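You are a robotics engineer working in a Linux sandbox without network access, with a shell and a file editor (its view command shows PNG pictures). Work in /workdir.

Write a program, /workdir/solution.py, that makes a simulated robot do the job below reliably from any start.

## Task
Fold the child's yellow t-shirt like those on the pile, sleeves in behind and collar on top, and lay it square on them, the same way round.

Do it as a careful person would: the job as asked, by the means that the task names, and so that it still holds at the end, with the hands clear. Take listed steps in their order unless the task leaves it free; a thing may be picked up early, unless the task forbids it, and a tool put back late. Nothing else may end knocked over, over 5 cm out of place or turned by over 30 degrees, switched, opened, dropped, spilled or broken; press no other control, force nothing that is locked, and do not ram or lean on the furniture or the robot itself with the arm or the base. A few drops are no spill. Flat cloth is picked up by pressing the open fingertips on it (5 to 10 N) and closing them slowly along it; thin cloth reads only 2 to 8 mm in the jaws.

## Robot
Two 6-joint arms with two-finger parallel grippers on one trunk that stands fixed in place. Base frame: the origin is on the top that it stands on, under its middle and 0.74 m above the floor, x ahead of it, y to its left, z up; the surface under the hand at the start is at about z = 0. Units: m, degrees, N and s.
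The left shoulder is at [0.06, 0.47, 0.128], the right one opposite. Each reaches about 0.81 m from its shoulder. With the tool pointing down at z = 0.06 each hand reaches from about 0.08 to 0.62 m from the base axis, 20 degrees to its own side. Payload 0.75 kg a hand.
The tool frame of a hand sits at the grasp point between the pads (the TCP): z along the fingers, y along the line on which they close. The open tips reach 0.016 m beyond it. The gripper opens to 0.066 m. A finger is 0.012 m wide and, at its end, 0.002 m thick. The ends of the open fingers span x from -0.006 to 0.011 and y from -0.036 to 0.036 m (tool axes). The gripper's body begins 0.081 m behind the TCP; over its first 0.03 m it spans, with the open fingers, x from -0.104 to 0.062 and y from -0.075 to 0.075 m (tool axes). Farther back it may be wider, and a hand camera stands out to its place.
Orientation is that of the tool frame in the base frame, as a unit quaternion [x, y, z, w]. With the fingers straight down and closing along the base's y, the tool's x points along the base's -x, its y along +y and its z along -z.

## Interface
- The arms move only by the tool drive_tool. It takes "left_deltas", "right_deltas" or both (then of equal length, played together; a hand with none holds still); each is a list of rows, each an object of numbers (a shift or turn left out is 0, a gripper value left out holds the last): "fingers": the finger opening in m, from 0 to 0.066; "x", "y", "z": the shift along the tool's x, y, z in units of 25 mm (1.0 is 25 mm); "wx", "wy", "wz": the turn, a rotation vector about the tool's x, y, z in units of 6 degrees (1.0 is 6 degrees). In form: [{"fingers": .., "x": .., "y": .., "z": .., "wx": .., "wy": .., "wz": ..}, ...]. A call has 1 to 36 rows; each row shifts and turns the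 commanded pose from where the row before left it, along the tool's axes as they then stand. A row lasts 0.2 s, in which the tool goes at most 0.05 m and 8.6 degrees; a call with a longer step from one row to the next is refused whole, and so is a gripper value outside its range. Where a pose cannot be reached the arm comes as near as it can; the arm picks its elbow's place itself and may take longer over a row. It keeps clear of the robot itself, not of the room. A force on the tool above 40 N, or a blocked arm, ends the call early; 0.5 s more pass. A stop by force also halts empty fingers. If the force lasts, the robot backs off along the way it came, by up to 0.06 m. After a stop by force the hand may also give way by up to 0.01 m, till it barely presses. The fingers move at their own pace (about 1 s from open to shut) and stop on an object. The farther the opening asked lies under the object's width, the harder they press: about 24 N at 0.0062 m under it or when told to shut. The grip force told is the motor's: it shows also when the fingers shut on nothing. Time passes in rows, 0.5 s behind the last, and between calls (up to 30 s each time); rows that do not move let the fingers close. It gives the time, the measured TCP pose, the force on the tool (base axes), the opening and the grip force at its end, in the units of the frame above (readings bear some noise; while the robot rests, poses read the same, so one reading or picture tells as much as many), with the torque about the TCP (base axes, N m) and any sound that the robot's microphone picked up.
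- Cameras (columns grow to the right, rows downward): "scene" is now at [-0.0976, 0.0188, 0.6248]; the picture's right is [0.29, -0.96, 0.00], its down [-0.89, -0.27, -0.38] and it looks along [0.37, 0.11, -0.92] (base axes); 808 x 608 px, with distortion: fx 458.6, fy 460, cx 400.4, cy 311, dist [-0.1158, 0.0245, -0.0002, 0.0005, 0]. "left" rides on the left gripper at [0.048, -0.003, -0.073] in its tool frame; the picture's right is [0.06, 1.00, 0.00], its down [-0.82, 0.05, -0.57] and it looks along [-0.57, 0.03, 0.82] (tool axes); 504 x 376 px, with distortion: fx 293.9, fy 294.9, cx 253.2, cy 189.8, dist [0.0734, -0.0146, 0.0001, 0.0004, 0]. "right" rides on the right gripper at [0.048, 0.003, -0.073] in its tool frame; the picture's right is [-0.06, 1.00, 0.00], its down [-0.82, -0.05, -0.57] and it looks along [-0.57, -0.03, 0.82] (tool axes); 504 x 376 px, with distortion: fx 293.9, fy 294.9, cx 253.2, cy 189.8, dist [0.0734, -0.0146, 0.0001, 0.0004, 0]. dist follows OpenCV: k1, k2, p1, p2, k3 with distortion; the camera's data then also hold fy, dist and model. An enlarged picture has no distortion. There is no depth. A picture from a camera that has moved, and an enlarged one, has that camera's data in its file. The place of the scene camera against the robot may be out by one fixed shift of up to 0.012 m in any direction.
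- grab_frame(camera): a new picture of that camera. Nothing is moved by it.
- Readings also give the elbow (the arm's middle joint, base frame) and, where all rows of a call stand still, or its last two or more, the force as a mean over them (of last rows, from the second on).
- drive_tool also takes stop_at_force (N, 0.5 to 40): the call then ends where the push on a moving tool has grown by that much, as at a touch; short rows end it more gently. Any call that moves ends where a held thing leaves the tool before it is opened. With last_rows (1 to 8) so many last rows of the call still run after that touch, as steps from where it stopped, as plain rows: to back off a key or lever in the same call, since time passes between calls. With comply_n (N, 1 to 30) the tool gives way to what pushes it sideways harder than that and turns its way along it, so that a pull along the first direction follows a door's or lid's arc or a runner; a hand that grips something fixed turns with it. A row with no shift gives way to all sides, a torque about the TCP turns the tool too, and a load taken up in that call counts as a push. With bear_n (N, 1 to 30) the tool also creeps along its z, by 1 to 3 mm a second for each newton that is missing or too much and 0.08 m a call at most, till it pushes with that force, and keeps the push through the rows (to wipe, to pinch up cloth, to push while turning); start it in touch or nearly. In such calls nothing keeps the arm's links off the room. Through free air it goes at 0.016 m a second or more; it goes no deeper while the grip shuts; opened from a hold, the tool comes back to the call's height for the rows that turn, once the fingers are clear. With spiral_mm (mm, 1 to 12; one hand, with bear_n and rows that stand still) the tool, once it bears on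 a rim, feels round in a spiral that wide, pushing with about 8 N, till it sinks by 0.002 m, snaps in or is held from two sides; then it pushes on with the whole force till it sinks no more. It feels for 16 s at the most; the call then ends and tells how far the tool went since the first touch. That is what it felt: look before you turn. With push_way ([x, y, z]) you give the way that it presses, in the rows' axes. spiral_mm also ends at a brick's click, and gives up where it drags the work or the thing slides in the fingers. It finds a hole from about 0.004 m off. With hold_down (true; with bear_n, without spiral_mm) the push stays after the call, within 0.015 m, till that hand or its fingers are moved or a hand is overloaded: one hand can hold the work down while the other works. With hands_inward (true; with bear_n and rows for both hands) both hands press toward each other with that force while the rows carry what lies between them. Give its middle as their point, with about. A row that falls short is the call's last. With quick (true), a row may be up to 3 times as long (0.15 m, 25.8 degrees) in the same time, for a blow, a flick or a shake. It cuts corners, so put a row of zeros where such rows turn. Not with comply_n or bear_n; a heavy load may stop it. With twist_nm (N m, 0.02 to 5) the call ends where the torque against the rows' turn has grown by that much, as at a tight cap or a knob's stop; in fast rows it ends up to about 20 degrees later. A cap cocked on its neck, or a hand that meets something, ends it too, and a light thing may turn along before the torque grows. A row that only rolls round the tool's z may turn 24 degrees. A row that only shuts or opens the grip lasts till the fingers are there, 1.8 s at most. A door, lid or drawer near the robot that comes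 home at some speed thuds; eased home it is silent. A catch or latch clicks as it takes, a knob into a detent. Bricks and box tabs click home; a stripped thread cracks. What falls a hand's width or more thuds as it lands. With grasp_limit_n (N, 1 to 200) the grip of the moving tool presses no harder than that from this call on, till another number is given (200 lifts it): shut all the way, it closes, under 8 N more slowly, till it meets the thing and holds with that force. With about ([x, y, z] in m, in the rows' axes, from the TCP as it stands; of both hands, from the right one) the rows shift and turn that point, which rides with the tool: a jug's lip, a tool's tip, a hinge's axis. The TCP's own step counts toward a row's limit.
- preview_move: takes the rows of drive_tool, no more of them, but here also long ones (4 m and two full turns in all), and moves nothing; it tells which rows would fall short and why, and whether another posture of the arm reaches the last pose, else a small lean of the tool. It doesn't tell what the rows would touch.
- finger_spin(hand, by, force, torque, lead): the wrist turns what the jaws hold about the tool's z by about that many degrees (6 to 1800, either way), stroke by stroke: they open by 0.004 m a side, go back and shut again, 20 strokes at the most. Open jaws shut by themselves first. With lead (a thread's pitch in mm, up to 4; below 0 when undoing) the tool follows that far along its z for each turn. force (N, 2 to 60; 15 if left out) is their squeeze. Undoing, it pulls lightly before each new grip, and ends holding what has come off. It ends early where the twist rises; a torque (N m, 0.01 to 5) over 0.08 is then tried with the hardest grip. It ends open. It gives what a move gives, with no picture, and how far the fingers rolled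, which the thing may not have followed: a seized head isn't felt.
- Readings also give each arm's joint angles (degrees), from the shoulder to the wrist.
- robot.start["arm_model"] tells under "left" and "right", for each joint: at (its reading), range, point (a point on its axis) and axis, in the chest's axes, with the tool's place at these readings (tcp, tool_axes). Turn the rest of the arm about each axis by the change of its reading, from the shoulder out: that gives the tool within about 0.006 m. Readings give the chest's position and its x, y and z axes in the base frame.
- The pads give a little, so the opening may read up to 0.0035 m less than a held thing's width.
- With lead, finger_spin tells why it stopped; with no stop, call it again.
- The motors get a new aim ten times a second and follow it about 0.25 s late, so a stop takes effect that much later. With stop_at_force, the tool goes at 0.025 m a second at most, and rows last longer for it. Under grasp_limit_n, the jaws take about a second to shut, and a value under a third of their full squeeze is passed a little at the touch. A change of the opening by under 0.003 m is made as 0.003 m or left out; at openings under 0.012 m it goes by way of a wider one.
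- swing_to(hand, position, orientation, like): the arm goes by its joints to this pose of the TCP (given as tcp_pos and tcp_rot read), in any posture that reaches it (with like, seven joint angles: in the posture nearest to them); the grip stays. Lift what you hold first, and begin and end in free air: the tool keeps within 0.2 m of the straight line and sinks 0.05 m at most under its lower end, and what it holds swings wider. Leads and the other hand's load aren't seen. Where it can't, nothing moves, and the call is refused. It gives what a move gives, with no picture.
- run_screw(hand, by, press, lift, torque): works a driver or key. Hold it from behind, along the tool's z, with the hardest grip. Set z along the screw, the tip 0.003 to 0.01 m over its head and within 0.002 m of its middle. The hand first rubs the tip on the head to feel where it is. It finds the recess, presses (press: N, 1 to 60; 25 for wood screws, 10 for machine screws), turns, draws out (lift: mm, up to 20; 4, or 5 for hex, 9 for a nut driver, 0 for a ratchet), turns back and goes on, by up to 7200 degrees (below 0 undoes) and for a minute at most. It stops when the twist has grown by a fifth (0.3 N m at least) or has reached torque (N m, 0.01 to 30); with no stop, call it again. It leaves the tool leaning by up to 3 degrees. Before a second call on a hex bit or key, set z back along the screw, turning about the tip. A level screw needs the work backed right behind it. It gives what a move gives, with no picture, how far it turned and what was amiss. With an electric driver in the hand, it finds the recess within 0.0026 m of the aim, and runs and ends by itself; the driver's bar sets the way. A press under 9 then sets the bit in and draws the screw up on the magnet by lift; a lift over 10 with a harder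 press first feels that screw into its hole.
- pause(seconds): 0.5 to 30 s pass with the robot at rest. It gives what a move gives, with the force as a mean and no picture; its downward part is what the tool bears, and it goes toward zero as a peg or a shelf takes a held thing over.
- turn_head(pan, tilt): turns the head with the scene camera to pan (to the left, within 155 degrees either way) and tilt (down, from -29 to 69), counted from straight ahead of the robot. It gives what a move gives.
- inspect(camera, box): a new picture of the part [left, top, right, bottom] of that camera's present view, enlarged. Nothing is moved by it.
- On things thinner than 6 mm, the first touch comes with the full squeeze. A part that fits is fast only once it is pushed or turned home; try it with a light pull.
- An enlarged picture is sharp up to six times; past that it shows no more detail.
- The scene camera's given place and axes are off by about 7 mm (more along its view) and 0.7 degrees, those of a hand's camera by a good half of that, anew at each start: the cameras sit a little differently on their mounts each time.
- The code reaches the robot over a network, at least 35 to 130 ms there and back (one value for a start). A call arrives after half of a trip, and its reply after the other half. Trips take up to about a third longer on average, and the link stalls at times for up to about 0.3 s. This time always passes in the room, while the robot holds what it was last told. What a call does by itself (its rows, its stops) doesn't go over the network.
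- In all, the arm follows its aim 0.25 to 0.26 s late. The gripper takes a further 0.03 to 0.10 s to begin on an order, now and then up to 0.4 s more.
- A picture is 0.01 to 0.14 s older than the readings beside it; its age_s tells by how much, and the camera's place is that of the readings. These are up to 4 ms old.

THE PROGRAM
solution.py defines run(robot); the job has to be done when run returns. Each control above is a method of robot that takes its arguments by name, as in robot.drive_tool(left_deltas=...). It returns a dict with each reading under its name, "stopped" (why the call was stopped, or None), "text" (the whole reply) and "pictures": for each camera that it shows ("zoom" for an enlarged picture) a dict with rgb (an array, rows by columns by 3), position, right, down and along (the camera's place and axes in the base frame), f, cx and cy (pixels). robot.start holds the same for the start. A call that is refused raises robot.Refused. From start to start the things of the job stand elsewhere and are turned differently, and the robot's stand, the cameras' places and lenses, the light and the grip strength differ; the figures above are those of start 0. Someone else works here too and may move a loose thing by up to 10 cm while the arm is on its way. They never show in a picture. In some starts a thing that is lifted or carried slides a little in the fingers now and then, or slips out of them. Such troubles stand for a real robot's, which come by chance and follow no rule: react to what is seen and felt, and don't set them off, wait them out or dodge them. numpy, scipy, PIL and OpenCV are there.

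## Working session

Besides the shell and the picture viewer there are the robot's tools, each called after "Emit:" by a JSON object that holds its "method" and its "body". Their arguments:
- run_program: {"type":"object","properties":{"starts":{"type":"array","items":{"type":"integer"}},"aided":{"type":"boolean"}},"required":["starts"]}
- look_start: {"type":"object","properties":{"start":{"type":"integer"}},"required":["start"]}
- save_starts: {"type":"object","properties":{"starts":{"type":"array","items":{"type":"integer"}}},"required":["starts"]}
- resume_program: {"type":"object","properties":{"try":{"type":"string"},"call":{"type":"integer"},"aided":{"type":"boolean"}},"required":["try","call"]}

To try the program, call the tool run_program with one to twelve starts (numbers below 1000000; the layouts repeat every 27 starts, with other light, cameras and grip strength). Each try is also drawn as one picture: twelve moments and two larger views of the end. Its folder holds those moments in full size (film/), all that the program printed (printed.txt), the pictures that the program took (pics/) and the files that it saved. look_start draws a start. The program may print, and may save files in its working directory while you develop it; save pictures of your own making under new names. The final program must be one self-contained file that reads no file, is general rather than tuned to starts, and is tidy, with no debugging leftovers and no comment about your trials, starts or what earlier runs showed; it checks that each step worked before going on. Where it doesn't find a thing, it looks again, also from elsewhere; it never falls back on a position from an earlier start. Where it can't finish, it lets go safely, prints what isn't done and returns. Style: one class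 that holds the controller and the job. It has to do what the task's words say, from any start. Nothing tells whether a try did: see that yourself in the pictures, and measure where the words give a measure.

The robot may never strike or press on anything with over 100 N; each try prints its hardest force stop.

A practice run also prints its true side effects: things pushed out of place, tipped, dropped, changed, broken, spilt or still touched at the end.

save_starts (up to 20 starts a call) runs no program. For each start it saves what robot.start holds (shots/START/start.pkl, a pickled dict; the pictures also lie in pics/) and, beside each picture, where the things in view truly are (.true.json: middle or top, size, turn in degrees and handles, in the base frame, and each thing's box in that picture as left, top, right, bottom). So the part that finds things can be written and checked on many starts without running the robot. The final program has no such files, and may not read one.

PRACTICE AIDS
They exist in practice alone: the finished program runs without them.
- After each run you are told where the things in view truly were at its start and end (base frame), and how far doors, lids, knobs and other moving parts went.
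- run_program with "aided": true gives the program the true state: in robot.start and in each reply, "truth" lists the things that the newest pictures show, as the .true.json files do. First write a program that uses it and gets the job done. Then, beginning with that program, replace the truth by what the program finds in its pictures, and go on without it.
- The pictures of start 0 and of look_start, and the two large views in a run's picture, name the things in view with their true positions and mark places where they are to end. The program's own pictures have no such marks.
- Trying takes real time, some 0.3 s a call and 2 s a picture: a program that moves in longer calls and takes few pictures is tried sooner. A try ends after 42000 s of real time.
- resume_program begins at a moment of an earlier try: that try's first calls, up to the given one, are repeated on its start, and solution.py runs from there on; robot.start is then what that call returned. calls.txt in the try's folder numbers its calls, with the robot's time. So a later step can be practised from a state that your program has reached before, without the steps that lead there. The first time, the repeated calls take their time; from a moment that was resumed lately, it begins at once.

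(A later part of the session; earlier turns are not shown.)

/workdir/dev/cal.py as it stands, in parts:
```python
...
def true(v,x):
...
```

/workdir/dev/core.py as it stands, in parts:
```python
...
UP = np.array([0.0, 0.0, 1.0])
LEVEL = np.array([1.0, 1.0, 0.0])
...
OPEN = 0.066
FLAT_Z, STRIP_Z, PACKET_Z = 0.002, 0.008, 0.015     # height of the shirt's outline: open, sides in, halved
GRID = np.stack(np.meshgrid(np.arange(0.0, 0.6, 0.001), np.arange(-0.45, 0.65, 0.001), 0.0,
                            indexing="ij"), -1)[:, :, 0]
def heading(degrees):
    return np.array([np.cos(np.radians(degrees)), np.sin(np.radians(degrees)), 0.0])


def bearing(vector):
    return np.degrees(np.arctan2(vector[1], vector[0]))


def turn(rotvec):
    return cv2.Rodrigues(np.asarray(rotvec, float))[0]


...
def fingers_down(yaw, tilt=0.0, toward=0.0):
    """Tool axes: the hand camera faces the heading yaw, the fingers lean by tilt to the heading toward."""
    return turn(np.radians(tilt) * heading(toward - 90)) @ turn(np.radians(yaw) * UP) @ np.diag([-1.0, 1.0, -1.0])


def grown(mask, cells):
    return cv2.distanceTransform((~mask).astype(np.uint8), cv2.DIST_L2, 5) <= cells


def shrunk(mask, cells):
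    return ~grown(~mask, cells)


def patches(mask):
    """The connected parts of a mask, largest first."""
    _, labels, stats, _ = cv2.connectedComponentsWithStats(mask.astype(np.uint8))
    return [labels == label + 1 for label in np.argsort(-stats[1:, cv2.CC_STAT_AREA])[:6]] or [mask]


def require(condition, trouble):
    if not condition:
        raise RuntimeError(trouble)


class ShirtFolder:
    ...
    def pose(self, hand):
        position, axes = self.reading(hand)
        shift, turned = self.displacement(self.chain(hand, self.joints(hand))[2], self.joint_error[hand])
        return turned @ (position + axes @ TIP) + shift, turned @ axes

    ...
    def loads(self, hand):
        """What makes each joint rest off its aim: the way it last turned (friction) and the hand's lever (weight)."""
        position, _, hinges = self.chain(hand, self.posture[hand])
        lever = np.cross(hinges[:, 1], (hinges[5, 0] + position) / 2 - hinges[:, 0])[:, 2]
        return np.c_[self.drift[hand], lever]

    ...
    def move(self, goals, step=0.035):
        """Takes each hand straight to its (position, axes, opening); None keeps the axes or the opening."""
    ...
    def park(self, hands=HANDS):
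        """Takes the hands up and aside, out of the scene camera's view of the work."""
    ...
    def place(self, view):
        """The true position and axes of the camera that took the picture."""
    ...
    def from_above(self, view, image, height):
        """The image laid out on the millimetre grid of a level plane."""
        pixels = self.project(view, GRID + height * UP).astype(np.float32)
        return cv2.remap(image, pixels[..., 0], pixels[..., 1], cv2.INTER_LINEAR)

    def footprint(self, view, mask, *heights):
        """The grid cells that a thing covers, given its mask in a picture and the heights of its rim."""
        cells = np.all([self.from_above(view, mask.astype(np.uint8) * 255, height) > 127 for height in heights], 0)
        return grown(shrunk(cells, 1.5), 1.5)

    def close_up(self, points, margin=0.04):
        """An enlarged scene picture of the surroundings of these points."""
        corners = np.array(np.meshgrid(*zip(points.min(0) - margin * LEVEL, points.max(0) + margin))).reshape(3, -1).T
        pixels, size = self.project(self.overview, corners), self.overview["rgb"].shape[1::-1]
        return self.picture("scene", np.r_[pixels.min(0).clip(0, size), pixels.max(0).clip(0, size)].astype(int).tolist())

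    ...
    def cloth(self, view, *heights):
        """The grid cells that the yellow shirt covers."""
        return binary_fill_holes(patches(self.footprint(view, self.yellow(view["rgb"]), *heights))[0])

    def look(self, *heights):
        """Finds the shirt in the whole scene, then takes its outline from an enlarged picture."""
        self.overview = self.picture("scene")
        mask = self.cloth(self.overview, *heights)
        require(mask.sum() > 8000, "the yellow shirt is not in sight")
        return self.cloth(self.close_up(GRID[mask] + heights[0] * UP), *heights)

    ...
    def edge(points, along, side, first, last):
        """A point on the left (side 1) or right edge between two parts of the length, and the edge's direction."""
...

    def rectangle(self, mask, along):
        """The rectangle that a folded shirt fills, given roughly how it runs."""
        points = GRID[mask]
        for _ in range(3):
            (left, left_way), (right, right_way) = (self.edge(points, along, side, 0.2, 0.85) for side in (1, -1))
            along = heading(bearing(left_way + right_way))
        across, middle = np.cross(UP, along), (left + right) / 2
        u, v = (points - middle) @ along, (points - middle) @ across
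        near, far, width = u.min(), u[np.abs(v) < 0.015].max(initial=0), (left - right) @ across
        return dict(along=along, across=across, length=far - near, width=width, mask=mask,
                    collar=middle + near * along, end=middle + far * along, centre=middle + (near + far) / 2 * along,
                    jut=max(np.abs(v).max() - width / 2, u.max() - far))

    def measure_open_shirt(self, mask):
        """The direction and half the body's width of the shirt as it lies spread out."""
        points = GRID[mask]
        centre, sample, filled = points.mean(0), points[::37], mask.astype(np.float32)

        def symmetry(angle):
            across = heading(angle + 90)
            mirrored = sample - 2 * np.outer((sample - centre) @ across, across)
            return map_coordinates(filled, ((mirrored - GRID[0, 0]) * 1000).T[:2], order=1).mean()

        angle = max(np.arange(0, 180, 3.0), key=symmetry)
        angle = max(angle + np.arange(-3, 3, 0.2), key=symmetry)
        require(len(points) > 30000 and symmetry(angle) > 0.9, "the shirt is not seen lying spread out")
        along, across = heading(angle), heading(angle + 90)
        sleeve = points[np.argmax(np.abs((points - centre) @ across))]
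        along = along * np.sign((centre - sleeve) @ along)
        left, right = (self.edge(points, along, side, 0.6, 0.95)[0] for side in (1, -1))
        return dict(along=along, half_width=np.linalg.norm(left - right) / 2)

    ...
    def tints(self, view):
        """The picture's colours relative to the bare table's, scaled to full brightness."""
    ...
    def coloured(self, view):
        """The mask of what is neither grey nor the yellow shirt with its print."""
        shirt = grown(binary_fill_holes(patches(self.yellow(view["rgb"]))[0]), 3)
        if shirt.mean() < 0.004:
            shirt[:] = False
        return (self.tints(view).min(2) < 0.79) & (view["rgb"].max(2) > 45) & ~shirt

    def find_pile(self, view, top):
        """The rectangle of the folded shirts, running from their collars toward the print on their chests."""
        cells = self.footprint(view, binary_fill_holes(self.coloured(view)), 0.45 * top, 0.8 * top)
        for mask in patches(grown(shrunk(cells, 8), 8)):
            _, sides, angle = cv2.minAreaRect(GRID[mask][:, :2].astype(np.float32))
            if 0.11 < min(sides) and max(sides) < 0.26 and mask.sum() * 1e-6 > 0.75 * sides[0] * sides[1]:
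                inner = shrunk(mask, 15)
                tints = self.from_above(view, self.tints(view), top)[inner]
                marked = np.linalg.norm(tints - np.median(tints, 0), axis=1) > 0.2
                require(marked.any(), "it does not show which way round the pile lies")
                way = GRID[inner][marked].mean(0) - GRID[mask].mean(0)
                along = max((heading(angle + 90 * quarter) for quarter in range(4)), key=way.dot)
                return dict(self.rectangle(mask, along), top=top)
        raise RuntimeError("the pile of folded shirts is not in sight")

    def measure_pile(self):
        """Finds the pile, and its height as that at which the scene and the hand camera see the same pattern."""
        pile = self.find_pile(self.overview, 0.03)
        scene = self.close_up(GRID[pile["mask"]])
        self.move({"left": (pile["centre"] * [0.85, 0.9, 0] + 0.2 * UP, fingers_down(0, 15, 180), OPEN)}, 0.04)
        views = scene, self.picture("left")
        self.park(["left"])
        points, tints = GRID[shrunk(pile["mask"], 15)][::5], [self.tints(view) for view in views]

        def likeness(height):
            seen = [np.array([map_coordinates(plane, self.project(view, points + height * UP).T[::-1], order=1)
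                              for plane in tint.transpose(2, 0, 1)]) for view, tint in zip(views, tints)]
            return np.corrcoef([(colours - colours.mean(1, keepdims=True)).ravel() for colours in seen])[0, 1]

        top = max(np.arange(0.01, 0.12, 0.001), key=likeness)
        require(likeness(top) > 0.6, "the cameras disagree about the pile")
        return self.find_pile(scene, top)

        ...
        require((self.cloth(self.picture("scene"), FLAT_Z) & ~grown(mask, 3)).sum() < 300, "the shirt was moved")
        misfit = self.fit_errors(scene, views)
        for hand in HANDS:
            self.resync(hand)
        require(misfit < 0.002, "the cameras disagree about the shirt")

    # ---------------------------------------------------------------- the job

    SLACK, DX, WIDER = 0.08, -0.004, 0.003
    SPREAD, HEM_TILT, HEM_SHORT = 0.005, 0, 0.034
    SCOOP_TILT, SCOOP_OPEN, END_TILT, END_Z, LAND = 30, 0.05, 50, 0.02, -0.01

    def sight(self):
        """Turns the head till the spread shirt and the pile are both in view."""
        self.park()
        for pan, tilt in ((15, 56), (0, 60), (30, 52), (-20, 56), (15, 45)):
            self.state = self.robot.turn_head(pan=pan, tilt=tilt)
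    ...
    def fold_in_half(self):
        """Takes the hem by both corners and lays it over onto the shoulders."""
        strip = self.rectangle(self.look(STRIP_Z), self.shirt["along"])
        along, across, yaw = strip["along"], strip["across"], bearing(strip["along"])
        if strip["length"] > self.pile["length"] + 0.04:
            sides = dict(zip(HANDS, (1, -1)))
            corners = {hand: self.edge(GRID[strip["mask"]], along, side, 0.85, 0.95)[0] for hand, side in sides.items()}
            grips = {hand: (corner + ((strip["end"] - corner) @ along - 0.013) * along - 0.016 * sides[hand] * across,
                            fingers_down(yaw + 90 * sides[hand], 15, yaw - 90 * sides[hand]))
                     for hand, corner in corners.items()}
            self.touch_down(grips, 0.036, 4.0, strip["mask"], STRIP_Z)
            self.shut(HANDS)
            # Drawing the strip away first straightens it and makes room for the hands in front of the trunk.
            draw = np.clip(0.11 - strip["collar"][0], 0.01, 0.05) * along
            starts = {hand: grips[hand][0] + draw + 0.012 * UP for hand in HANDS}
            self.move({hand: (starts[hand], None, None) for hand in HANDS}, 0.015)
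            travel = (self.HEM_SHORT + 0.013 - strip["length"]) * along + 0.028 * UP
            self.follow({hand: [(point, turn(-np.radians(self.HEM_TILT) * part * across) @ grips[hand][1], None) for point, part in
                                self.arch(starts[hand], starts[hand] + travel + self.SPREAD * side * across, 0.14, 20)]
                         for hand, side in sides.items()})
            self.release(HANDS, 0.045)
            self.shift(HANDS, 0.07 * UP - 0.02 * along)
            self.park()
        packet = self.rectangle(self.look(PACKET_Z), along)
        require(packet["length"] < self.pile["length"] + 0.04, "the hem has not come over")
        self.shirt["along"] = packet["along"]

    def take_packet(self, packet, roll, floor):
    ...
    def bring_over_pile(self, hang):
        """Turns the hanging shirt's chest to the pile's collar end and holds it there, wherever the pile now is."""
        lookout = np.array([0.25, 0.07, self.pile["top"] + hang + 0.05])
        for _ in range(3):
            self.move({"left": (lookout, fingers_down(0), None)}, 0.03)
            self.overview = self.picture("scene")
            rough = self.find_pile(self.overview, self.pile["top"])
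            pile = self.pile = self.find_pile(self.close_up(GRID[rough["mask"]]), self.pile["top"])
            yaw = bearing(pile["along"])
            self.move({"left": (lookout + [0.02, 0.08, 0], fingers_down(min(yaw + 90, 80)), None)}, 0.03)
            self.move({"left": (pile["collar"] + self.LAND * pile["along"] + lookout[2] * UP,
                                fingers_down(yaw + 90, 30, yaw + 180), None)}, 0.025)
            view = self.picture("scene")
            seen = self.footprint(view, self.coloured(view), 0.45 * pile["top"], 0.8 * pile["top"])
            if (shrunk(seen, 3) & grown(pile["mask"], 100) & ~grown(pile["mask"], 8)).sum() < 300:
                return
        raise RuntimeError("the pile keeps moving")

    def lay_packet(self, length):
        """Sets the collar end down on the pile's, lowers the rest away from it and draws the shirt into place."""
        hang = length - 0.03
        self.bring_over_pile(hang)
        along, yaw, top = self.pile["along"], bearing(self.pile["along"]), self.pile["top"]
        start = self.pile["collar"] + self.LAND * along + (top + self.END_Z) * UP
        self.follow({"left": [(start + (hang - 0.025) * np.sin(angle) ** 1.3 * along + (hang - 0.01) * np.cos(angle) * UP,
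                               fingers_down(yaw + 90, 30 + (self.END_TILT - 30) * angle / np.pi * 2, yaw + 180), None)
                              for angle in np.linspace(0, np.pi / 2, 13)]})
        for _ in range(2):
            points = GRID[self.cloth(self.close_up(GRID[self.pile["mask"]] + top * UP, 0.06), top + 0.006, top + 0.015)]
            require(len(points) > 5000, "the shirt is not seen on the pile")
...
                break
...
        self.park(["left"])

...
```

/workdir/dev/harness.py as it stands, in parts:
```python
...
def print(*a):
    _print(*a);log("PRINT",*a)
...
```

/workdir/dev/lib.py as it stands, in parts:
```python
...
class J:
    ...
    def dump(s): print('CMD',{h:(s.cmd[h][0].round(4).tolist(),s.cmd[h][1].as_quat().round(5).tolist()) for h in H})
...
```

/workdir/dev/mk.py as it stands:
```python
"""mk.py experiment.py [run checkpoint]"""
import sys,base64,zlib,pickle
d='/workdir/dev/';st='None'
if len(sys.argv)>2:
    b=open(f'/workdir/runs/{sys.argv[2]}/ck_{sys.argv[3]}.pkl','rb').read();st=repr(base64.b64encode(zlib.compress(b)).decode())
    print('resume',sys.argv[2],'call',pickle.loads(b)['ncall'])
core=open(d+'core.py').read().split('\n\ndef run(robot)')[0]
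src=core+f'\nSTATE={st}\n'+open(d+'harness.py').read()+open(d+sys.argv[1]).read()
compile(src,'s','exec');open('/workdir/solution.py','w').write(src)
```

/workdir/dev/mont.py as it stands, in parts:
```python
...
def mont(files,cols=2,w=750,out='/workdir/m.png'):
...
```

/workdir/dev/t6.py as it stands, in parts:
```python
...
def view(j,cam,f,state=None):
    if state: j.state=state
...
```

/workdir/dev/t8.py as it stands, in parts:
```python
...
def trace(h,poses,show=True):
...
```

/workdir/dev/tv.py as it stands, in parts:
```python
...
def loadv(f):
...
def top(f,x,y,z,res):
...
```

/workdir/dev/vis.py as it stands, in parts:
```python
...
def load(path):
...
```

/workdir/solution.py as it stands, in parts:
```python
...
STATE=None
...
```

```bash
            short = -length / 2 + 0.002 - ((points - self.pile["centre"]) @ along).min()
            if short < 0.004:
                break
            self.shift(["left"], min(short, 0.03) * along, 0.008)
        self.release(["left"], 0.03)
        self.shift(["left"], 0.04 * along + 0.01 * UP, 0.012)
        self.move({"left": (self.goal["left"][0] + 0.1 * UP, fingers_down(yaw + 90), None)}, 0.03)
        self.park(["left"])

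    def stack(self):
        packet = self.rectangle(self.look(PACKET_Z), self.shirt["along"])
        self.take_packet(packet, -90, 0.0)
        self.lay_packet(packet["length"])

    def attempt(self, step):
        """Does a step of the job, backing out and looking anew when it goes wrong."""
        for tries_left in (2, 1, 0):
            try:
                return step()
            except (RuntimeError, self.robot.Refused):
                self.back_out()
                if not tries_left:
                    raise

    def run(self):
        steps = [("finding the shirt and the pile", self.survey),
                 ("folding the left side in", lambda: self.fold_side(1)),
                 ("folding the right side in", lambda: self.fold_side(-1)),
                 ("folding the shirt in half", self.fold_in_half),
                 ("laying it square on the pile", self.stack)]
        for index, (_, step) in enumerate(steps):
            try:
                self.attempt(step)
            except (RuntimeError, self.robot.Refused) as trouble:
                print(f"Stopped: {trouble}. Not done: {', '.join(name for name, _ in steps[index:])}.")
                return
        print("The shirt lies folded on the pile.")


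def run(robot):
    ShirtFolder(robot).run()
EOF
cat > t11.py <<'EOF'
from tv import *
import glob,json,re,time
np.set_printoptions(suppress=True,precision=3,linewidth=170)
ims=[]
for s in range(10):
    d=f'../runs/014_start{s}/';j,_=loadv(glob.glob(d+'p17*png')[0]);_,v=loadv(d+'p01_run_s.png')
    T=[t for t in json.load(open(glob.glob(f'../shots/{s}/pics/*scene.true.json')[0])) if 'folded' in t['name']] if 0 else None
    f=json.load(open(glob.glob(f'../shots/{s}/pics/*scene.true.json')[0]));f=f if isinstance(f,list) else [x for x in f.values() if isinstance(x,list)][0]
    T=[t for t in f if 'pink' in t['name']][0];U=[t for t in f if 'teal' in t['name']][0]
    t0=time.time();p=j.find_pile(v,.04);A=heading(T['yaw']-90);B=np.cross(UP,A);e=p['centre']-T['centre'];e2=np.array(U['centre'])-T['centre']
    print(s,'err along %.0f across %.0f ang %.1f  L %.0f W %.0f jut %.0f | teal %.0f %.0f %.0f'%(e@A*1e3,e@B*1e3,bearing(p['along'])-T['yaw']+90,p['length']*1e3,p['width']*1e3,p['jut']*1e3,e2@A*1e3,e2@B*1e3,U['yaw']-T['yaw']),round(time.time()-t0,2),j.measure_open_shirt(j.cloth(v,FLAT_Z)))
    im=v['rgb'][:,:,::-1].copy();m=j.coloured(v);im[m&~shrunk(m,1)]=(0,255,0);ims.append(im[150:520,100:808])
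mont(ims[:6],3,560)
EOF
python3 t11.py
```

```text
0 err along 9 across 1 ang -90.8  L 155 W 156 jut 4 | teal 1 3 -3 0.38 {'along': array([ 1.   , -0.007,  0.   ]), 'half_width': np.float64(0.13468122593353252)}
1 err along -6 across 6 ang -89.0  L 150 W 162 jut 4 | teal 3 10 -2 0.32 {'along': array([1., 0., 0.]), 'half_width': np.float64(0.1342777777777779)}
2 err along -1 across 3 ang -89.0  L 153 W 156 jut 4 | teal 1 8 -2 0.32 {'along': array([ 1.   , -0.003,  0.   ]), 'half_width': np.float64(0.13411339686158621)}
3 err along 3 across 4 ang -89.8  L 155 W 154 jut 2 | teal 0 3 -3 0.33 {'along': array([1.   , 0.007, 0.   ]), 'half_width': np.float64(0.13384907645132768)}
4 err along -1 across 8 ang -90.1  L 148 W 161 jut 3 | teal 3 11 -3 0.32 {'along': array([1., 0., 0.]), 'half_width': np.float64(0.13411111111111124)}
5 err along 3 across 0 ang -90.9  L 156 W 157 jut 2 | teal 6 9 -3 0.32 {'along': array([ 1.   , -0.007,  0.   ]), 'half_width': np.float64(0.1331226055034139)}
6 err along -1 across 7 ang -89.5  L 153 W 156 jut 3 | teal 1 3 -3 0.31 {'along': array([1.   , 0.007, 0.   ]), 'half_width': np.float64(0.13501338760038467)}
7 err along 11 across -6 ang -91.7  L 156 W 156 jut 4 | teal 1 3 -3 0.32 {'along': array([ 1.   , -0.014,  0.   ]), 'half_width': np.float64(0.13365548731041532)}
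8 err along -3 across 4 ang -89.9  L 148 W 162 jut 3 | teal 2 12 -2 0.29 {'along': array([1.   , 0.003, 0.   ]), 'half_width': np.float64(0.13434085370707746)}
9 err along -0 across 9 ang -89.2  L 149 W 162 jut 3 | teal 4 9 -2 0.3 {'along': array([1.  , 0.01, 0.  ]), 'half_width': np.float64(0.13368842592773536)}
```

View /workdir/m.png

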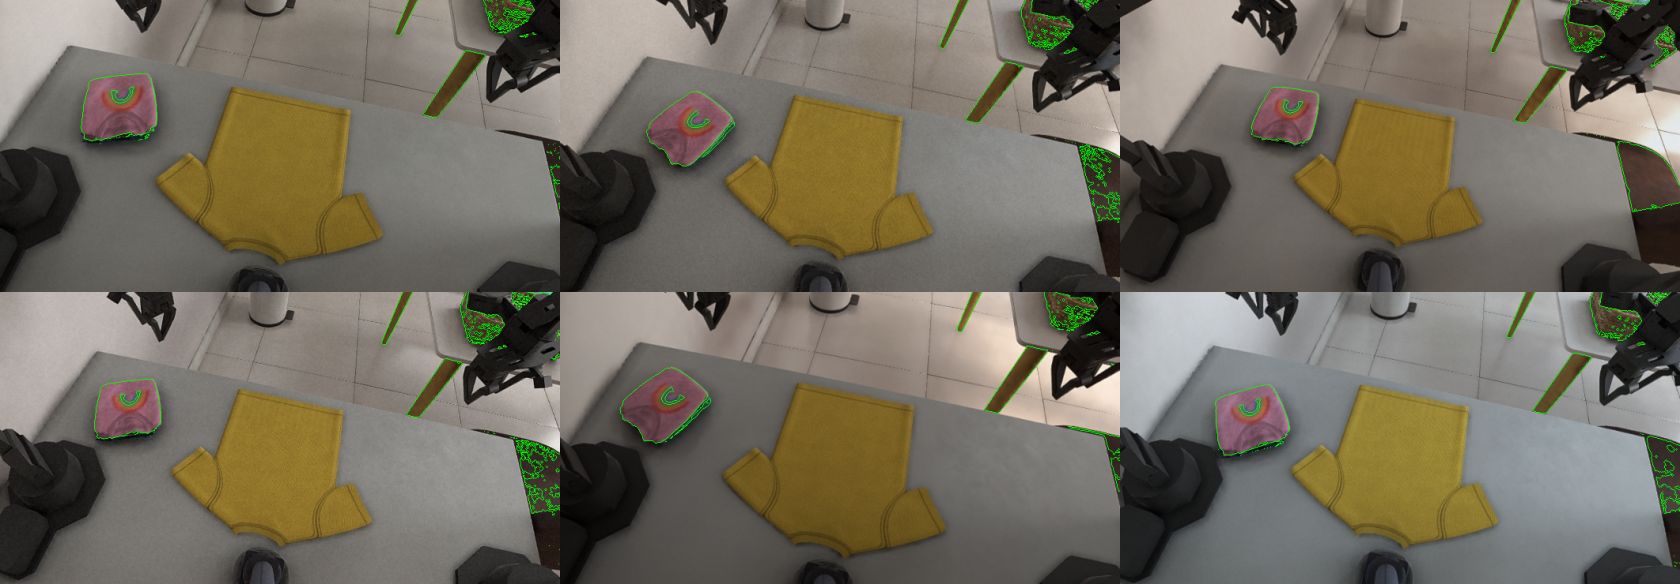

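```bash
cd /workdir/dev; cat > t12.py <<'EOF'
from tv import *
import glob,json,re,time
np.set_printoptions(suppress=True,precision=3,linewidth=170)
ims=[]
for s in range(4):
    d=f'../runs/014_start{s}/';j,_=loadv(glob.glob(d+'p17*png')[0]);_,v=loadv(d+'p01_run_s.png')
    f=json.load(open(glob.glob(f'../shots/{s}/pics/*scene.true.json')[0]));f=f if isinstance(f,list) else [x for x in f.values() if isinstance(x,list)][0]
    T=[t for t in f if 'pink' in t['name']][0];U=[t for t in f if 'teal' in t['name']][0];print(T)
    p=j.find_pile(v,.04);print(bearing(p['along']))
    im=j.from_above(v,v['rgb'],.035)[:,:,::-1].copy();m=p['mask'];im[m&~shrunk(m,1)]=(0,255,0)
    inner = shrunk(m, 15);t=j.from_above(v, j.tints(v), .04);mk=(np.linalg.norm(t-np.median(t[inner],0),axis=2)>.2)&inner;im[mk&~shrunk(mk,1)]=255
    A=heading(T['yaw']);B=np.cross(UP,A);c=np.array(T['centre']);P=np.array([c+a*A*T['size'][0]/2+b*B*T['size'][1]/2 for a,b in((1,1),(1,-1),(-1,-1),(-1,1))])
    cv2.polylines(im,[((P-GRID[0,0])[:,1::-1]*1000).astype(np.int32)],True,(255,0,0))
    i,k=((c-GRID[0,0])[:2]*1000).astype(int);ims.append(cv2.resize(np.ascontiguousarray(im[i-130:i+130,k-130:k+130][::-1,::-1]),None,fx=2,fy=2))
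mont(ims,4,420)
EOF
python3 t12.py
```

```text
{'name': 'folded pink t-shirt', 'centre': [0.295, 0.366, 0.03], 'size': [0.163, 0.178, 0.02], 'yaw': 113.0, 'tilt': 0, 'foot_top_z': [0.02, 0.04], 'box': [207, 130, 307, 220]}
-67.81101577186143
{'name': 'folded pink t-shirt', 'centre': [0.255, 0.354, 0.03], 'size': [0.163, 0.178, 0.02], 'yaw': 64.0, 'tilt': 0, 'foot_top_z': [0.02, 0.04], 'box': [218, 210, 330, 307]}
-115.04755841587901
{'name': 'folded pink t-shirt', 'centre': [0.312, 0.305, 0.03], 'size': [0.163, 0.178, 0.02], 'yaw': 93.0, 'tilt': 0, 'foot_top_z': [0.02, 0.04], 'box': [159, 206, 244, 294]}
-85.98104755182311
{'name': 'folded pink t-shirt', 'centre': [0.28, 0.391, 0.03], 'size': [0.163, 0.178, 0.02], 'yaw': 115.0, 'tilt': 0, 'foot_top_z': [0.02, 0.04], 'box': [247, 196, 333, 271]}
-64.79687541225658
```

View /workdir/m.png

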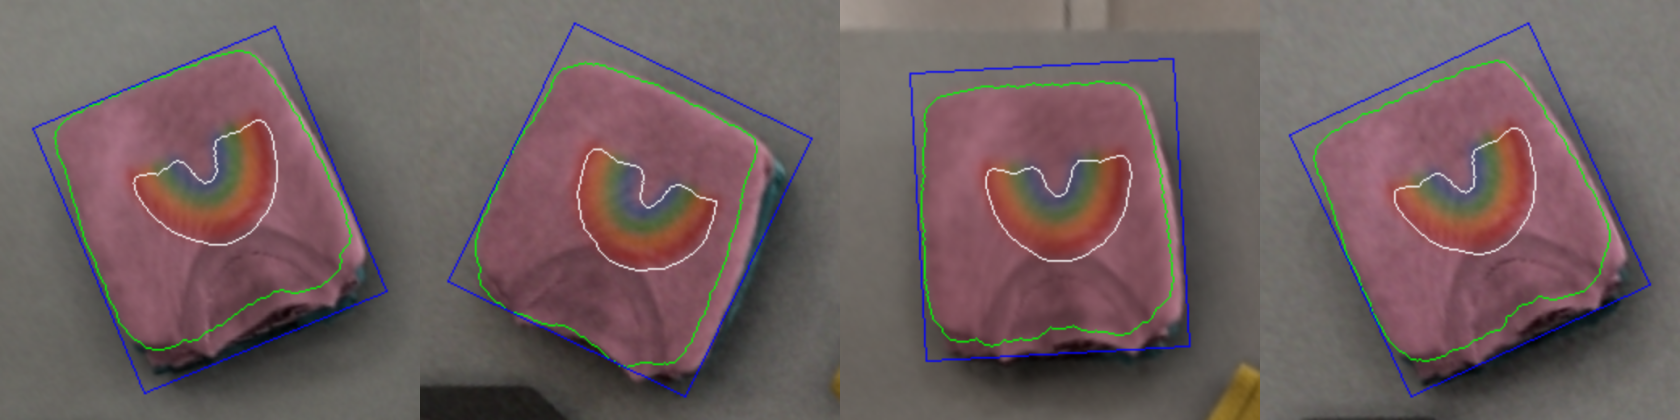

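```bash
cd /workdir/dev; python3 - <<'EOF'
s=open('core.py').read()
a=s.index('    def find_pile(');b=s.index('    def measure_pile(')
s=s[:a]+'''    def find_pile(self, view, top):
        """The rectangle of the folded shirts; their collar end is the one with the dark seams."""
        cells = self.footprint(view, binary_fill_holes(self.coloured(view)), RIM * top)
        for mask in patches(grown(shrunk(cells, 5), 5)):
            _, sides, angle = cv2.minAreaRect(GRID[mask][:, :2].astype(np.float32))
            if 0.11 < min(sides) and max(sides) < 0.26 and mask.sum() * 1e-6 > 0.75 * sides[0] * sides[1]:
                inner, tints = shrunk(mask, 12), self.from_above(view, self.tints(view), RIM * top)
                plain = inner & ~grown(inner & (np.linalg.norm(tints - np.median(tints[inner], 0), axis=2) > 0.2), 5)
                light = cv2.GaussianBlur(self.from_above(view, view["rgb"].max(2), RIM * top), (0, 0), 1.5)
                seams = cv2.morphologyEx(light, cv2.MORPH_BLACKHAT, np.ones((15, 15)))[plain].astype(float) ** 2
                way = GRID[plain].mean(0) - np.average(GRID[plain], 0, seams + 1e-3)
                along = max((heading(angle + 90 * quarter) for quarter in range(4)), key=way.dot)
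                require(way @ along > 0.012, "it does not show which way round the pile lies")
                self.way = way
                return dict(self.rectangle(mask, along), top=top)
        raise RuntimeError("the pile of folded shirts is not in sight")

'''+s[b:]
s=s.replace('''GRID = np.stack''','''RIM = 0.7                               # height of the pile's outline, as a part of its whole height
GRID = np.stack''',1)
s=s.replace('''self.coloured(view), 0.45 * pile["top"], 0.8 * pile["top"])''','''self.coloured(view), RIM * pile["top"])''')
open('core.py','w').write(s)
s=open('t11.py').read().replace("j.measure_open_shirt(j.cloth(v,FLAT_Z)))","'way',round(j.way@A*1e3),round(j.way@B*1e3))")
open('t11.py','w').write(s)
EOF
python3 t11.py
```

```text
0 err along 7 across 2 ang 1.8  L 172 W 154 jut 4 | teal 1 3 -3 0.37 way 34 8
1 err along -8 across 5 ang 4.1  L 175 W 154 jut 3 | teal 3 10 -2 0.33 way 29 14
2 err along -3 across 4 ang 3.0  L 170 W 153 jut 3 | teal 1 8 -2 0.33 way 36 8
3 err along 0 across 4 ang 1.9  L 170 W 153 jut 3 | teal 0 3 -3 0.33 way 32 8
4 err along -4 across 6 ang 3.6  L 174 W 153 jut 3 | teal 3 11 -3 0.34 way 32 9
5 err along 1 across 1 ang 1.2  L 171 W 153 jut 4 | teal 6 9 -3 0.33 way 34 8
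6 err along -3 across 7 ang 2.9  L 170 W 153 jut 3 | teal 1 3 -3 0.33 way 34 8
7 err along 8 across -4 ang 1.1  L 173 W 154 jut 3 | teal 1 3 -3 0.33 way 33 9
8 err along -5 across 4 ang 3.9  L 173 W 153 jut 3 | teal 2 12 -2 0.33 way 31 12
9 err along -3 across 8 ang 4.7  L 174 W 154 jut 3 | teal 4 9 -2 0.36 way 32 10
```

```bash
cd /workdir/dev; cat >> t11.py <<'EOF'
print()
for s in range(10):
    d=f'../runs/014_start{s}/';j,_=loadv(glob.glob(d+'p17*png')[0]);_,v=loadv(d+'p01_run_s.png')
    f=json.load(open(glob.glob(f'../shots/{s}/pics/*scene.true.json')[0]));f=f if isinstance(f,list) else [x for x in f.values() if isinstance(x,list)][0]
    T=[t for t in f if 'pink' in t['name']][0];p=j.find_pile(v,.04);P=GRID[p['mask']];ya=T['yaw']-90
    a=cv2.minAreaRect(P[:,:2].astype(np.float32))[2]
    print(s,'mar %.1f'%((a-ya+45)%90-45),'L %.1f R %.1f far %.1f'%(bearing(j.edge(P,heading(ya),1,.2,.85)[1])-ya,bearing(j.edge(P,heading(ya),-1,.2,.85)[1])-ya,bearing(j.edge(P,heading(ya-90),1,.2,.8)[1])-ya+90))
EOF
python3 t11.py | tail -10
```

```text
0 mar 0.7 L -3.0 R 5.8 far -1.8
1 mar -0.2 L -0.5 R 7.1 far 0.2
2 mar 2.0 L -1.9 R 6.5 far -0.6
3 mar 0.6 L -2.4 R 5.8 far -1.2
4 mar 0.8 L -0.3 R 5.8 far -0.3
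5 mar -0.0 L -3.6 R 5.1 far -1.1
6 mar 2.2 L -1.9 R 6.3 far -0.8
7 mar -0.3 L -3.1 R 5.2 far -2.2
8 mar 1.1 L -0.4 R 7.0 far -0.1
9 mar 3.4 L 0.3 R 7.6 far 0.2
```

```bash
cd /workdir/dev; python3 - <<'EOF'
s=open('core.py').read()
a=s.index('    def rectangle(');b=s.index('    def measure_open_shirt(')
s=s[:a]+'''    def rectangle(self, mask, along):
        """The rectangle that a folded shirt fills, and how far cloth juts out of it."""
        left, right = (self.edge(GRID[mask], along, side, 0.2, 0.85)[0] for side in (1, -1))
        across, middle = np.cross(UP, along), (left + right) / 2
        u, v = (GRID[mask] - middle) @ along, (GRID[mask] - middle) @ across
        near, far, width = u.min(), u[np.abs(v) < 0.015].max(initial=0), (left - right) @ across
        return dict(along=along, across=across, length=far - near, width=width, mask=mask,
                    collar=middle + near * along, end=middle + far * along, centre=middle + (near + far) / 2 * along,
                    jut=max(np.abs(v).max() - width / 2, u.max() - far))

    def measure_folded(self, height):
        """The rectangle of the shirt with its sides folded in, running midway between these."""
        mask, along = self.look(height), self.shirt["along"]
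        for _ in range(3):
            along = heading(bearing(sum(self.edge(GRID[mask], along, side, 0.2, 0.85)[1] for side in (1, -1))))
        return self.rectangle(mask, along)

'''+s[b:]
s=s.replace('''        strip = self.rectangle(self.look(STRIP_Z), self.shirt["along"])''','''        strip = self.measure_folded(STRIP_Z)''')
s=s.replace('''        packet = self.rectangle(self.look(PACKET_Z), along)
        require(packet["length"] < self.pile["length"] + 0.04, "the hem has not come over")
        self.shirt["along"] = packet["along"]
''','''        require(self.measure_folded(PACKET_Z)["length"] < self.pile["length"] + 0.04, "the hem has not come over")
''')
s=s.replace('''        packet = self.rectangle(self.look(PACKET_Z), self.shirt["along"])''','''        packet = self.measure_folded(PACKET_Z)''')
s=s.replace("                self.way = way\n","").replace("SLACK, DX, WIDER = 0.08, -0.004, 0.003","SLACK, DX, WIDER = 0.08, -0.004, 0.005")
open('core.py','w').write(s)
EOF
cat > harness.py <<'EOF'

import time as _t, pickle as _p, base64 as _b, zlib as _z, sys as _s, traceback as _tb
_LOG=open("log.txt","w");_T0=_t.time();_print=print
def fmt(x):
    if isinstance(x,np.ndarray): return str((x*1e3).round().astype(int))
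    if isinstance(x,(float,np.floating)): return f"{x:.4f}"
    if isinstance(x,dict) and 'mask' in x: return ' '.join(f"{k}={fmt(x[k])}" for k in('length','width','jut','collar','end','top') if k in x)+f" ang={bearing(x['along']):.1f}"
    return str(x)
def log(*a): _LOG.write(" ".join(map(fmt,a))+"\n");_LOG.flush()
def print(*a):
    _print(*a);log("PRINT",*a)
def caller(skip):
    f=_s._getframe(2)
    while f.f_code.co_name in skip or f.f_code.co_name.startswith('<'): f=f.f_back
    return f.f_code.co_name
class Count:
    def __init__(s,r): s._r=r;s.start=r.start;s.n=0;s.Refused=r.Refused;s.last_truth=None
    def __getattr__(s,k):
        f=getattr(s._r,k)
        def g(**a):
            s.n+=1;o=f(**a)
            if o.get('truth') and a.get('camera')=='scene': s.last_truth=o['truth']
            return o
        return g
class Dev(ShirtFolder):
    def __init__(s,robot):
        r=Count(robot);s.npic=0
        if STATE:
            s.__dict__.update(_p.loads(_z.decompress(_b.b64decode(STATE))));r.n=s.ncall;s.robot=r
        else: super().__init__(r)
    def checkpoint(s,name):
        s.ncall=s.robot.n;d={k:v for k,v in s.__dict__.items() if k!='robot' and not k.isupper()}
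        d['state']={k:v for k,v in s.state.items() if k not in('pictures','truth')}
        d['overview']=dict(s.overview,rgb=s.overview['rgb']*0)
        _p.dump(d,open(f'ck_{name}.pkl','wb'));log('== CHECKPOINT',name,'call',s.ncall)
    def drive(s,rows):
        n=caller(('move','follow','shift','drive'))
        try: super().drive(rows)
        finally:
            o=s.state
            for l in o['text'].split('\n'):
                if not l.startswith(('left_','right_','time_s','chest','head','left joints','right joints','truth')): log('   >>',l[:200])
            if n not in('calibrate','park','evaluate') or o['stopped']:
              for h in rows:
                p,R=s.pose(h)
                log(f"#{s.robot.n} {n[:9]} {h[0]} t{o['time_s']:.0f} r{_t.time()-_T0:.0f}",p,'e',p-s.goal[h][0],'F',o[h+'_ft_force'],'op',str(round(o[h+'_opening']*1e3,1)),o['stopped'] or '')
    def picture(s,camera,box=None):
        n=caller(('close_up','picture','look','measure_folded'))
        v=super().picture(camera,box);s.npic+=1;name=f"p{s.npic:02d}_{n}_{'z' if box else camera[0]}"
        cv2.imwrite(name+'.png',v['rgb'][:,:,::-1])
        _p.dump((dict(v,rgb=None),s.place(v),s.joint_error,s.mount_error),open(name+'.pkl','wb'))
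        if n!='calibrate': log('   pic',name)
        return v
    def truth(s,tag,every=False):
        for t in s.robot.last_truth or []:
            if every or 'yellow' in t['name']: log('TRUTH',tag,{k:v for k,v in t.items() if k not in('box','own_corners')})
    def measure_folded(s,z):
        r=super().measure_folded(z);P=GRID[r['mask']];u=(P-r['collar'])@r['along'];v=(P-r['collar'])@r['across']
        st=np.linspace(.03,r['length']-.015,7)
        log('FOLDED',r,'L',np.array([v[abs(u-t)<.003].max() for t in st]),'R',np.array([v[abs(u-t)<.003].min() for t in st]));s.truth('f');return r
    def find_pile(s,v,top):
        r=super().find_pile(v,top);log('PILE',r,r['centre']);return r
    def fit_errors(s,*a):
        r=super().fit_errors(*a);log('MISFIT',r);return r
    def back_out(s):
        log('BACKOUT',_tb.format_exc(limit=-3));super().back_out()
    def evaluate(s):
        """views for a visual hull of the result"""
        c,top,ya=s.pile['centre'],s.pile['top'],bearing(s.pile['along']);A=s.pile['along']
        s.close_up(GRID[s.pile['mask']]+top*UP,.05);s.picture('scene');s.truth('end',True)
        for p,R in((c*[.85,.9,0]+.25*UP,fingers_down(0,15,180)),(c+[0,-.2,.13],fingers_down(90,20,90))):
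            s.move({'left':(s.goal['left'][0]*LEVEL+.25*UP,None,None)})
            s.move({'left':(p*LEVEL+.25*UP,R,OPEN)},.04);s.move({'left':(p,None,None)},.04);s.picture('left')
        s.move({'left':(s.goal['left'][0]*LEVEL+.25*UP,None,None)});s.park(['left'])

IDS={0: [0.3505, 0.227, 0.2043], 1: [0.3116, 0.1671, 0.2459], 2: [0.3802, 0.1716, 0.2042], 3: [0.3231, 0.1426, 0.2387], 4: [0.3681, 0.1966, 0.2048], 5: [0.3598, 0.2119, 0.2049], 6: [0.374, 0.1851, 0.204], 7: [0.2988, 0.1912, 0.3017], 8: [0.3039, 0.1818, 0.2776], 9: [0.3137, 0.1624, 0.242], 10: [0.3176, 0.1556, 0.2488], 11: [0.3122, 0.1655, 0.232], 12: [0.384, 0.1638, 0.2039], 13: [0.3086, 0.1739, 0.2809]}
def which(robot): return min(IDS,key=lambda k:np.linalg.norm(np.array(IDS[k])-robot.start['left_tcp_pos']))
EOF
cat > h1.py <<'EOF'
class X(Dev):
    def fold_side(s,side):
        s.checkpoint('open' if side>0 else 'one');super().fold_side(side)
    def fold_in_half(s):
        s.checkpoint('two');super().fold_in_half()
    def stack(s):
        s.checkpoint('half');super().stack();s.checkpoint('laid');s.evaluate()
V={0:dict(),1:dict(SPREAD=.01),2:dict(HEM_TILT=20),3:dict(SPREAD=0,HEM_TILT=20),4:dict(SCOOP_TILT=40,SCOOP_OPEN=.044),5:dict(),6:dict(SCOOP_OPEN=.04),7:dict(SLACK=.075,HEM_TILT=-15),8:dict(END_Z=.012),9:dict(SLACK=.075,DX=0,SCOOP_OPEN=.06),10:dict(SPREAD=.01,HEM_TILT=20),11:dict(DX=-.008,END_TILT=40)}
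def run(robot):
    s=X(robot);v=V[which(robot)];log(v);s.__dict__.update(v);s.run()
EOF
python3 mk.py h1.py; python3 - <<'EOF'
import sys;sys.path.insert(0,'/workdir/dev')
from t8 import *
# reach of the new poses
for c,ya in(([.247,.363,0],36),([.255,.354,0],-26),([.275,.416,0],-25),([.312,.305,0],3),([.33,.42,0],30)):
    c=np.array(c);A=heading(ya);print(c,ya);col=c-.086*A;st=col-.01*A+.06*UP
    trace('left',[([.33,.3,.24],fingers_down(-35)),(c*[.85,.9,0]+.2*UP,fingers_down(0,15,180)),([.25,.07,.236],fingers_down(0)),([.27,.15,.236],fingers_down(min(ya+90,80))),(col-.01*A+.236*UP,fingers_down(ya+90,30,ya+180)),(st+.121*A,fingers_down(ya+90,50,ya+180)),(st+.18*A,fingers_down(ya+90,50,ya+180)),(c+[0,-.2,.13],fingers_down(90,20,90))])
print('hem')
for t in(20,-15):
  trace('left',[([.47,.08,.01],fingers_down(90,15,-90)),([.3,.08,.14],turn(-np.radians(t/2)*heading(90))@fingers_down(90,15,-90)),([.145,.085,.04],turn(-np.radians(t)*heading(90))@fingers_down(90,15,-90))])
  print((turn(-np.radians(t)*heading(90))@fingers_down(90,15,-90))[:,2])
EOF
```

```text
[0.2 0.4 0. ] 36
[330. 300. 240.] [32. -7.  0. 93.  0. 94. -3.] elbow y 0.459 miss 0.0
[210. 327. 200.] [ 35. -20.   0. 114.   9.  98.  35.] elbow y 0.498 miss 0.0
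[250.  70. 236.] [ 65.  18.   0.  61.   0. 101.  65.] elbow y 0.336 miss 0.0
[270. 150. 236.] [ 57.   5.   0.  80.   0.  96. 137.] elbow y 0.4 miss 0.0
[169. 307. 236.] [ 27. -26.   0. 116.  27. 103. 156.] elbow y 0.506 miss 0.0
[267. 378.  60.] [ -1.  13.   0. 121.  26.  90. 114.] elbow y 0.472 miss 0.0
[315. 412.  60.] [ -6.  20.   0. 109.  23.  96. 113.] elbow y 0.486 miss 0.0
[247. 163. 130.] [ 64.  14.   0.  89.  -9.  94. 155.] elbow y 0.351 miss 0.0
[0.3 0.4 0. ] -26
[330. 300. 240.] [32. -7.  0. 93.  0. 94. -3.] elbow y 0.459 miss 0.0
[217. 319. 200.] [ 35. -18.   0. 113.   9.  98.  36.] elbow y 0.492 miss 0.0
[250.  70. 236.] [ 65.  18.   0.  61.   0. 101.  65.] elbow y 0.336 miss 0.0
[270. 150. 236.] [ 57.   5.   0.  80.   0.  96. 121.] elbow y 0.4 miss 0.0
[169. 396. 236.] [ 30. -23.   0. 114.   3. 119.  95.] elbow y 0.501 miss 0.0
[277. 343.  60.] [ 29.  24.   0. 103.   2. 103.  92.] elbow y 0.386 miss 0.0
[330. 317.  60.] [ 28.  33.   0.  86.   2. 111.  92.] elbow y 0.369 miss 0.0
[255. 154. 130.] [ 63.  17.   0.  86.  -9.  95. 154.] elbow y 0.342 miss 0.0
[0.3 0.4 0. ] -25
[330. 300. 240.] [32. -7.  0. 93.  0. 94. -3.] elbow y 0.459 miss 0.0
[234. 374. 200.] [ 23. -21.   0. 115.   6. 100.  23.] elbow y 0.489 miss 0.0
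[250.  70. 236.] [ 65.  18.   0.  61.   0. 101.  65.] elbow y 0.336 miss 0.0
[270. 150. 236.] [ 57.   5.   0.  80.   0.  96. 122.] elbow y 0.4 miss 0.0
[188. 457. 236.] [ 15. -24.   0. 115.  -6. 119.  78.] elbow y 0.487 miss 0.0
[298. 405.  60.] [ 19.  23.   0. 105.  -5. 102.  85.] elbow y 0.414 miss 0.0
[351. 381.  60.] [ 20.  32.   0.  88.  -4. 109.  85.] elbow y 0.399 miss 0.0
[275. 216. 130.] [ 57.   9.   0.  98. -11.  91. 148.] elbow y 0.383 miss 0.0
[0.3 0.3 0. ] 3
[330. 300. 240.] [32. -7.  0. 93.  0. 94. -3.] elbow y 0.459 miss 0.0
[265. 274. 200.] [ 37.  -6.   0. 101.   9.  97.  37.] elbow y 0.454 miss 0.0
[250.  70. 236.] [ 65.  18.   0.  61.   0. 101.  65.] elbow y 0.336 miss 0.0
[270. 150. 236.] [ 57.   5.   0.  80.   0.  96. 137.] elbow y 0.4 miss 0.0
[216. 300. 236.] [ 32.  -9.   0. 101.  18. 112. 128.] elbow y 0.464 miss 0.0
[337. 306.  60.] [ 19.  32.   0.  88.  18. 107. 110.] elbow y 0.401 miss 0.0
[396. 309.  60.] [ 17.  42.   0.  70.  17. 115. 110.] elbow y 0.399 miss 0.0
[312. 105. 130.] [ 60.  31.   0.  63. -10. 103. 149.] elbow y 0.291 miss 0.0
[0.3 0.4 0. ] 30
[330. 300. 240.] [32. -7.  0. 93.  0. 94. -3.] elbow y 0.459 miss 0.0
[280. 378. 200.] [ 18. -13.   0. 108.   5.  99.  19.] elbow y 0.472 miss 0.0
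[250.  70. 236.] [ 65.  18.   0.  61.   0. 101.  65.] elbow y 0.336 miss 0.0
[270. 150. 236.] [ 57.   5.   0.  80.   0.  96. 137.] elbow y 0.4 miss 0.0
[247. 372. 236.] [  9. -14.   0. 106.  20. 111. 132.] elbow y 0.473 miss 0.0
[352. 432.  60.] [ -6.  27.   0.  97.  19. 102. 110.] elbow y 0.49 miss 0.0
[403. 462.  60.] [ -9.  36.   0.  81.  17. 110. 110.] elbow y 0.504 miss 0.0
[330. 220. 130.] [ 50.  14.   0.  90. -13.  92. 142.] elbow y 0.37 miss 0.0
hem
[470.  80.  10.] [ 39.  42.   0.  67.  13.  63. 124.] elbow y 0.316 miss 0.0
[300.  80. 140.] [ 59.   8.   0.  96.  -1.  58. 147.] elbow y 0.385 miss 0.0
[145.  85.  40.] [ 88.   6.   0. 121. -30.  39. 196.] elbow y 0.378 miss 0.0
[ 0.3 -0.3 -0.9]
[470.  80.  10.] [ 39.  42.   0.  67.  13.  63. 124.] elbow y 0.316 miss 0.0
[300.  80. 140.] [ 51.  15.   0.  86.  16.  72. 138.] elbow y 0.366 miss 0.0
[145.  85.  40.] [ 67.  10.   0. 115.  26.  49. 143.] elbow y 0.368 miss 0.0
[-0.2 -0.3 -0.9]
```

```bash
cd /workdir/dev; python3 - <<'EOF'
s=open('core.py').read()
s=s.replace('''(pile["centre"] * [0.85, 0.9, 0] + 0.2 * UP, fingers_down(0, 15, 180), OPEN)''','''(pile["centre"] + [0.0, -0.02, 0.18], fingers_down(0, 20, 180), OPEN)''')
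s=s.replace('''GRID[shrunk(pile["mask"], 15)][::5]''','''GRID[shrunk(pile["mask"], 25)][::5]''')
s=s.replace('''                                fingers_down(yaw + 90, 30, yaw + 180), None)}, 0.025)''','''                                fingers_down(yaw + 90, 35, yaw + 180), None)}, 0.025)''')
s=s.replace("30 + (self.END_TILT - 30) * angle","35 + (self.END_TILT - 35) * angle")
open('core.py','w').write(s)
s=open('harness.py').read().replace("(c*[.85,.9,0]+.25*UP,fingers_down(0,15,180))","(c+[.0,-.02,.22],fingers_down(0,25,180))");open('harness.py','w').write(s)
s=open('h1.py').read()
a=s.index('V={');b=s.index('def run')
s=s[:a]+"V={0:dict(),1:dict(SPREAD=.01),2:dict(HEM_SHORT=.028),3:dict(SPREAD=0),4:dict(SCOOP_TILT=40,SCOOP_OPEN=.044),5:dict(),6:dict(SCOOP_OPEN=.04),7:dict(SLACK=.075,HEM_TILT=-15),8:dict(END_Z=.012),9:dict(SLACK=.075,DX=0,SCOOP_OPEN=.06),10:dict(SPREAD=.015),11:dict(DX=-.008,END_TILT=40)}\n"+s[b:]
open('h1.py','w').write(s)
EOF
python3 mk.py h1.py; python3 - <<'EOF'
import sys;sys.path.insert(0,'/workdir/dev')
from t8 import *
for c,ya in(([.247,.363,0],36),([.255,.354,0],-26),([.24,.42,0],-30),([.24,.30,0],3),([.33,.42,0],30)):
    c=np.array(c);A=heading(ya);col=c-.086*A;st=col-.01*A+.06*UP
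    o=trace('left',[([.33,.3,.24],fingers_down(-35)),(c+[0,-.02,.18],fingers_down(0,20,180)),(c+[0,-.02,.22],fingers_down(0,25,180)),([.27,.15,.236],fingers_down(min(ya+90,80))),(col-.01*A+.236*UP,fingers_down(ya+90,35,ya+180)),(st+.121*A,fingers_down(ya+90,50,ya+180))],False)
    print(c,ya,[(round(e,3),int(q[5])) for q,e in o])
EOF
```

```text
[0.2 0.4 0. ] 36 [(np.float64(0.459), 94), (np.float64(0.472), 98), (np.float64(0.467), 109), (np.float64(0.4), 95), (np.float64(0.498), 104), (np.float64(0.472), 90)]
[0.3 0.4 0. ] -26 [(np.float64(0.459), 94), (np.float64(0.467), 98), (np.float64(0.463), 109), (np.float64(0.4), 95), (np.float64(0.493), 121), (np.float64(0.386), 103)]
[0.2 0.4 0. ] -30 [(np.float64(0.459), 94), (np.float64(0.479), 99), (np.float64(0.475), 110), (np.float64(0.4), 95), (np.float64(0.496), 122), (np.float64(0.413), 98)]
[0.2 0.3 0. ] 3 [(np.float64(0.459), 94), (np.float64(0.457), 96), (np.float64(0.452), 107), (np.float64(0.4), 95), (np.float64(0.49), 111), (np.float64(0.404), 98)]
[0.3 0.4 0. ] 30 [(np.float64(0.459), 94), (np.float64(0.459), 100), (np.float64(0.457), 112), (np.float64(0.4), 95), (np.float64(0.47), 113), (np.float64(0.49), 102)]
```

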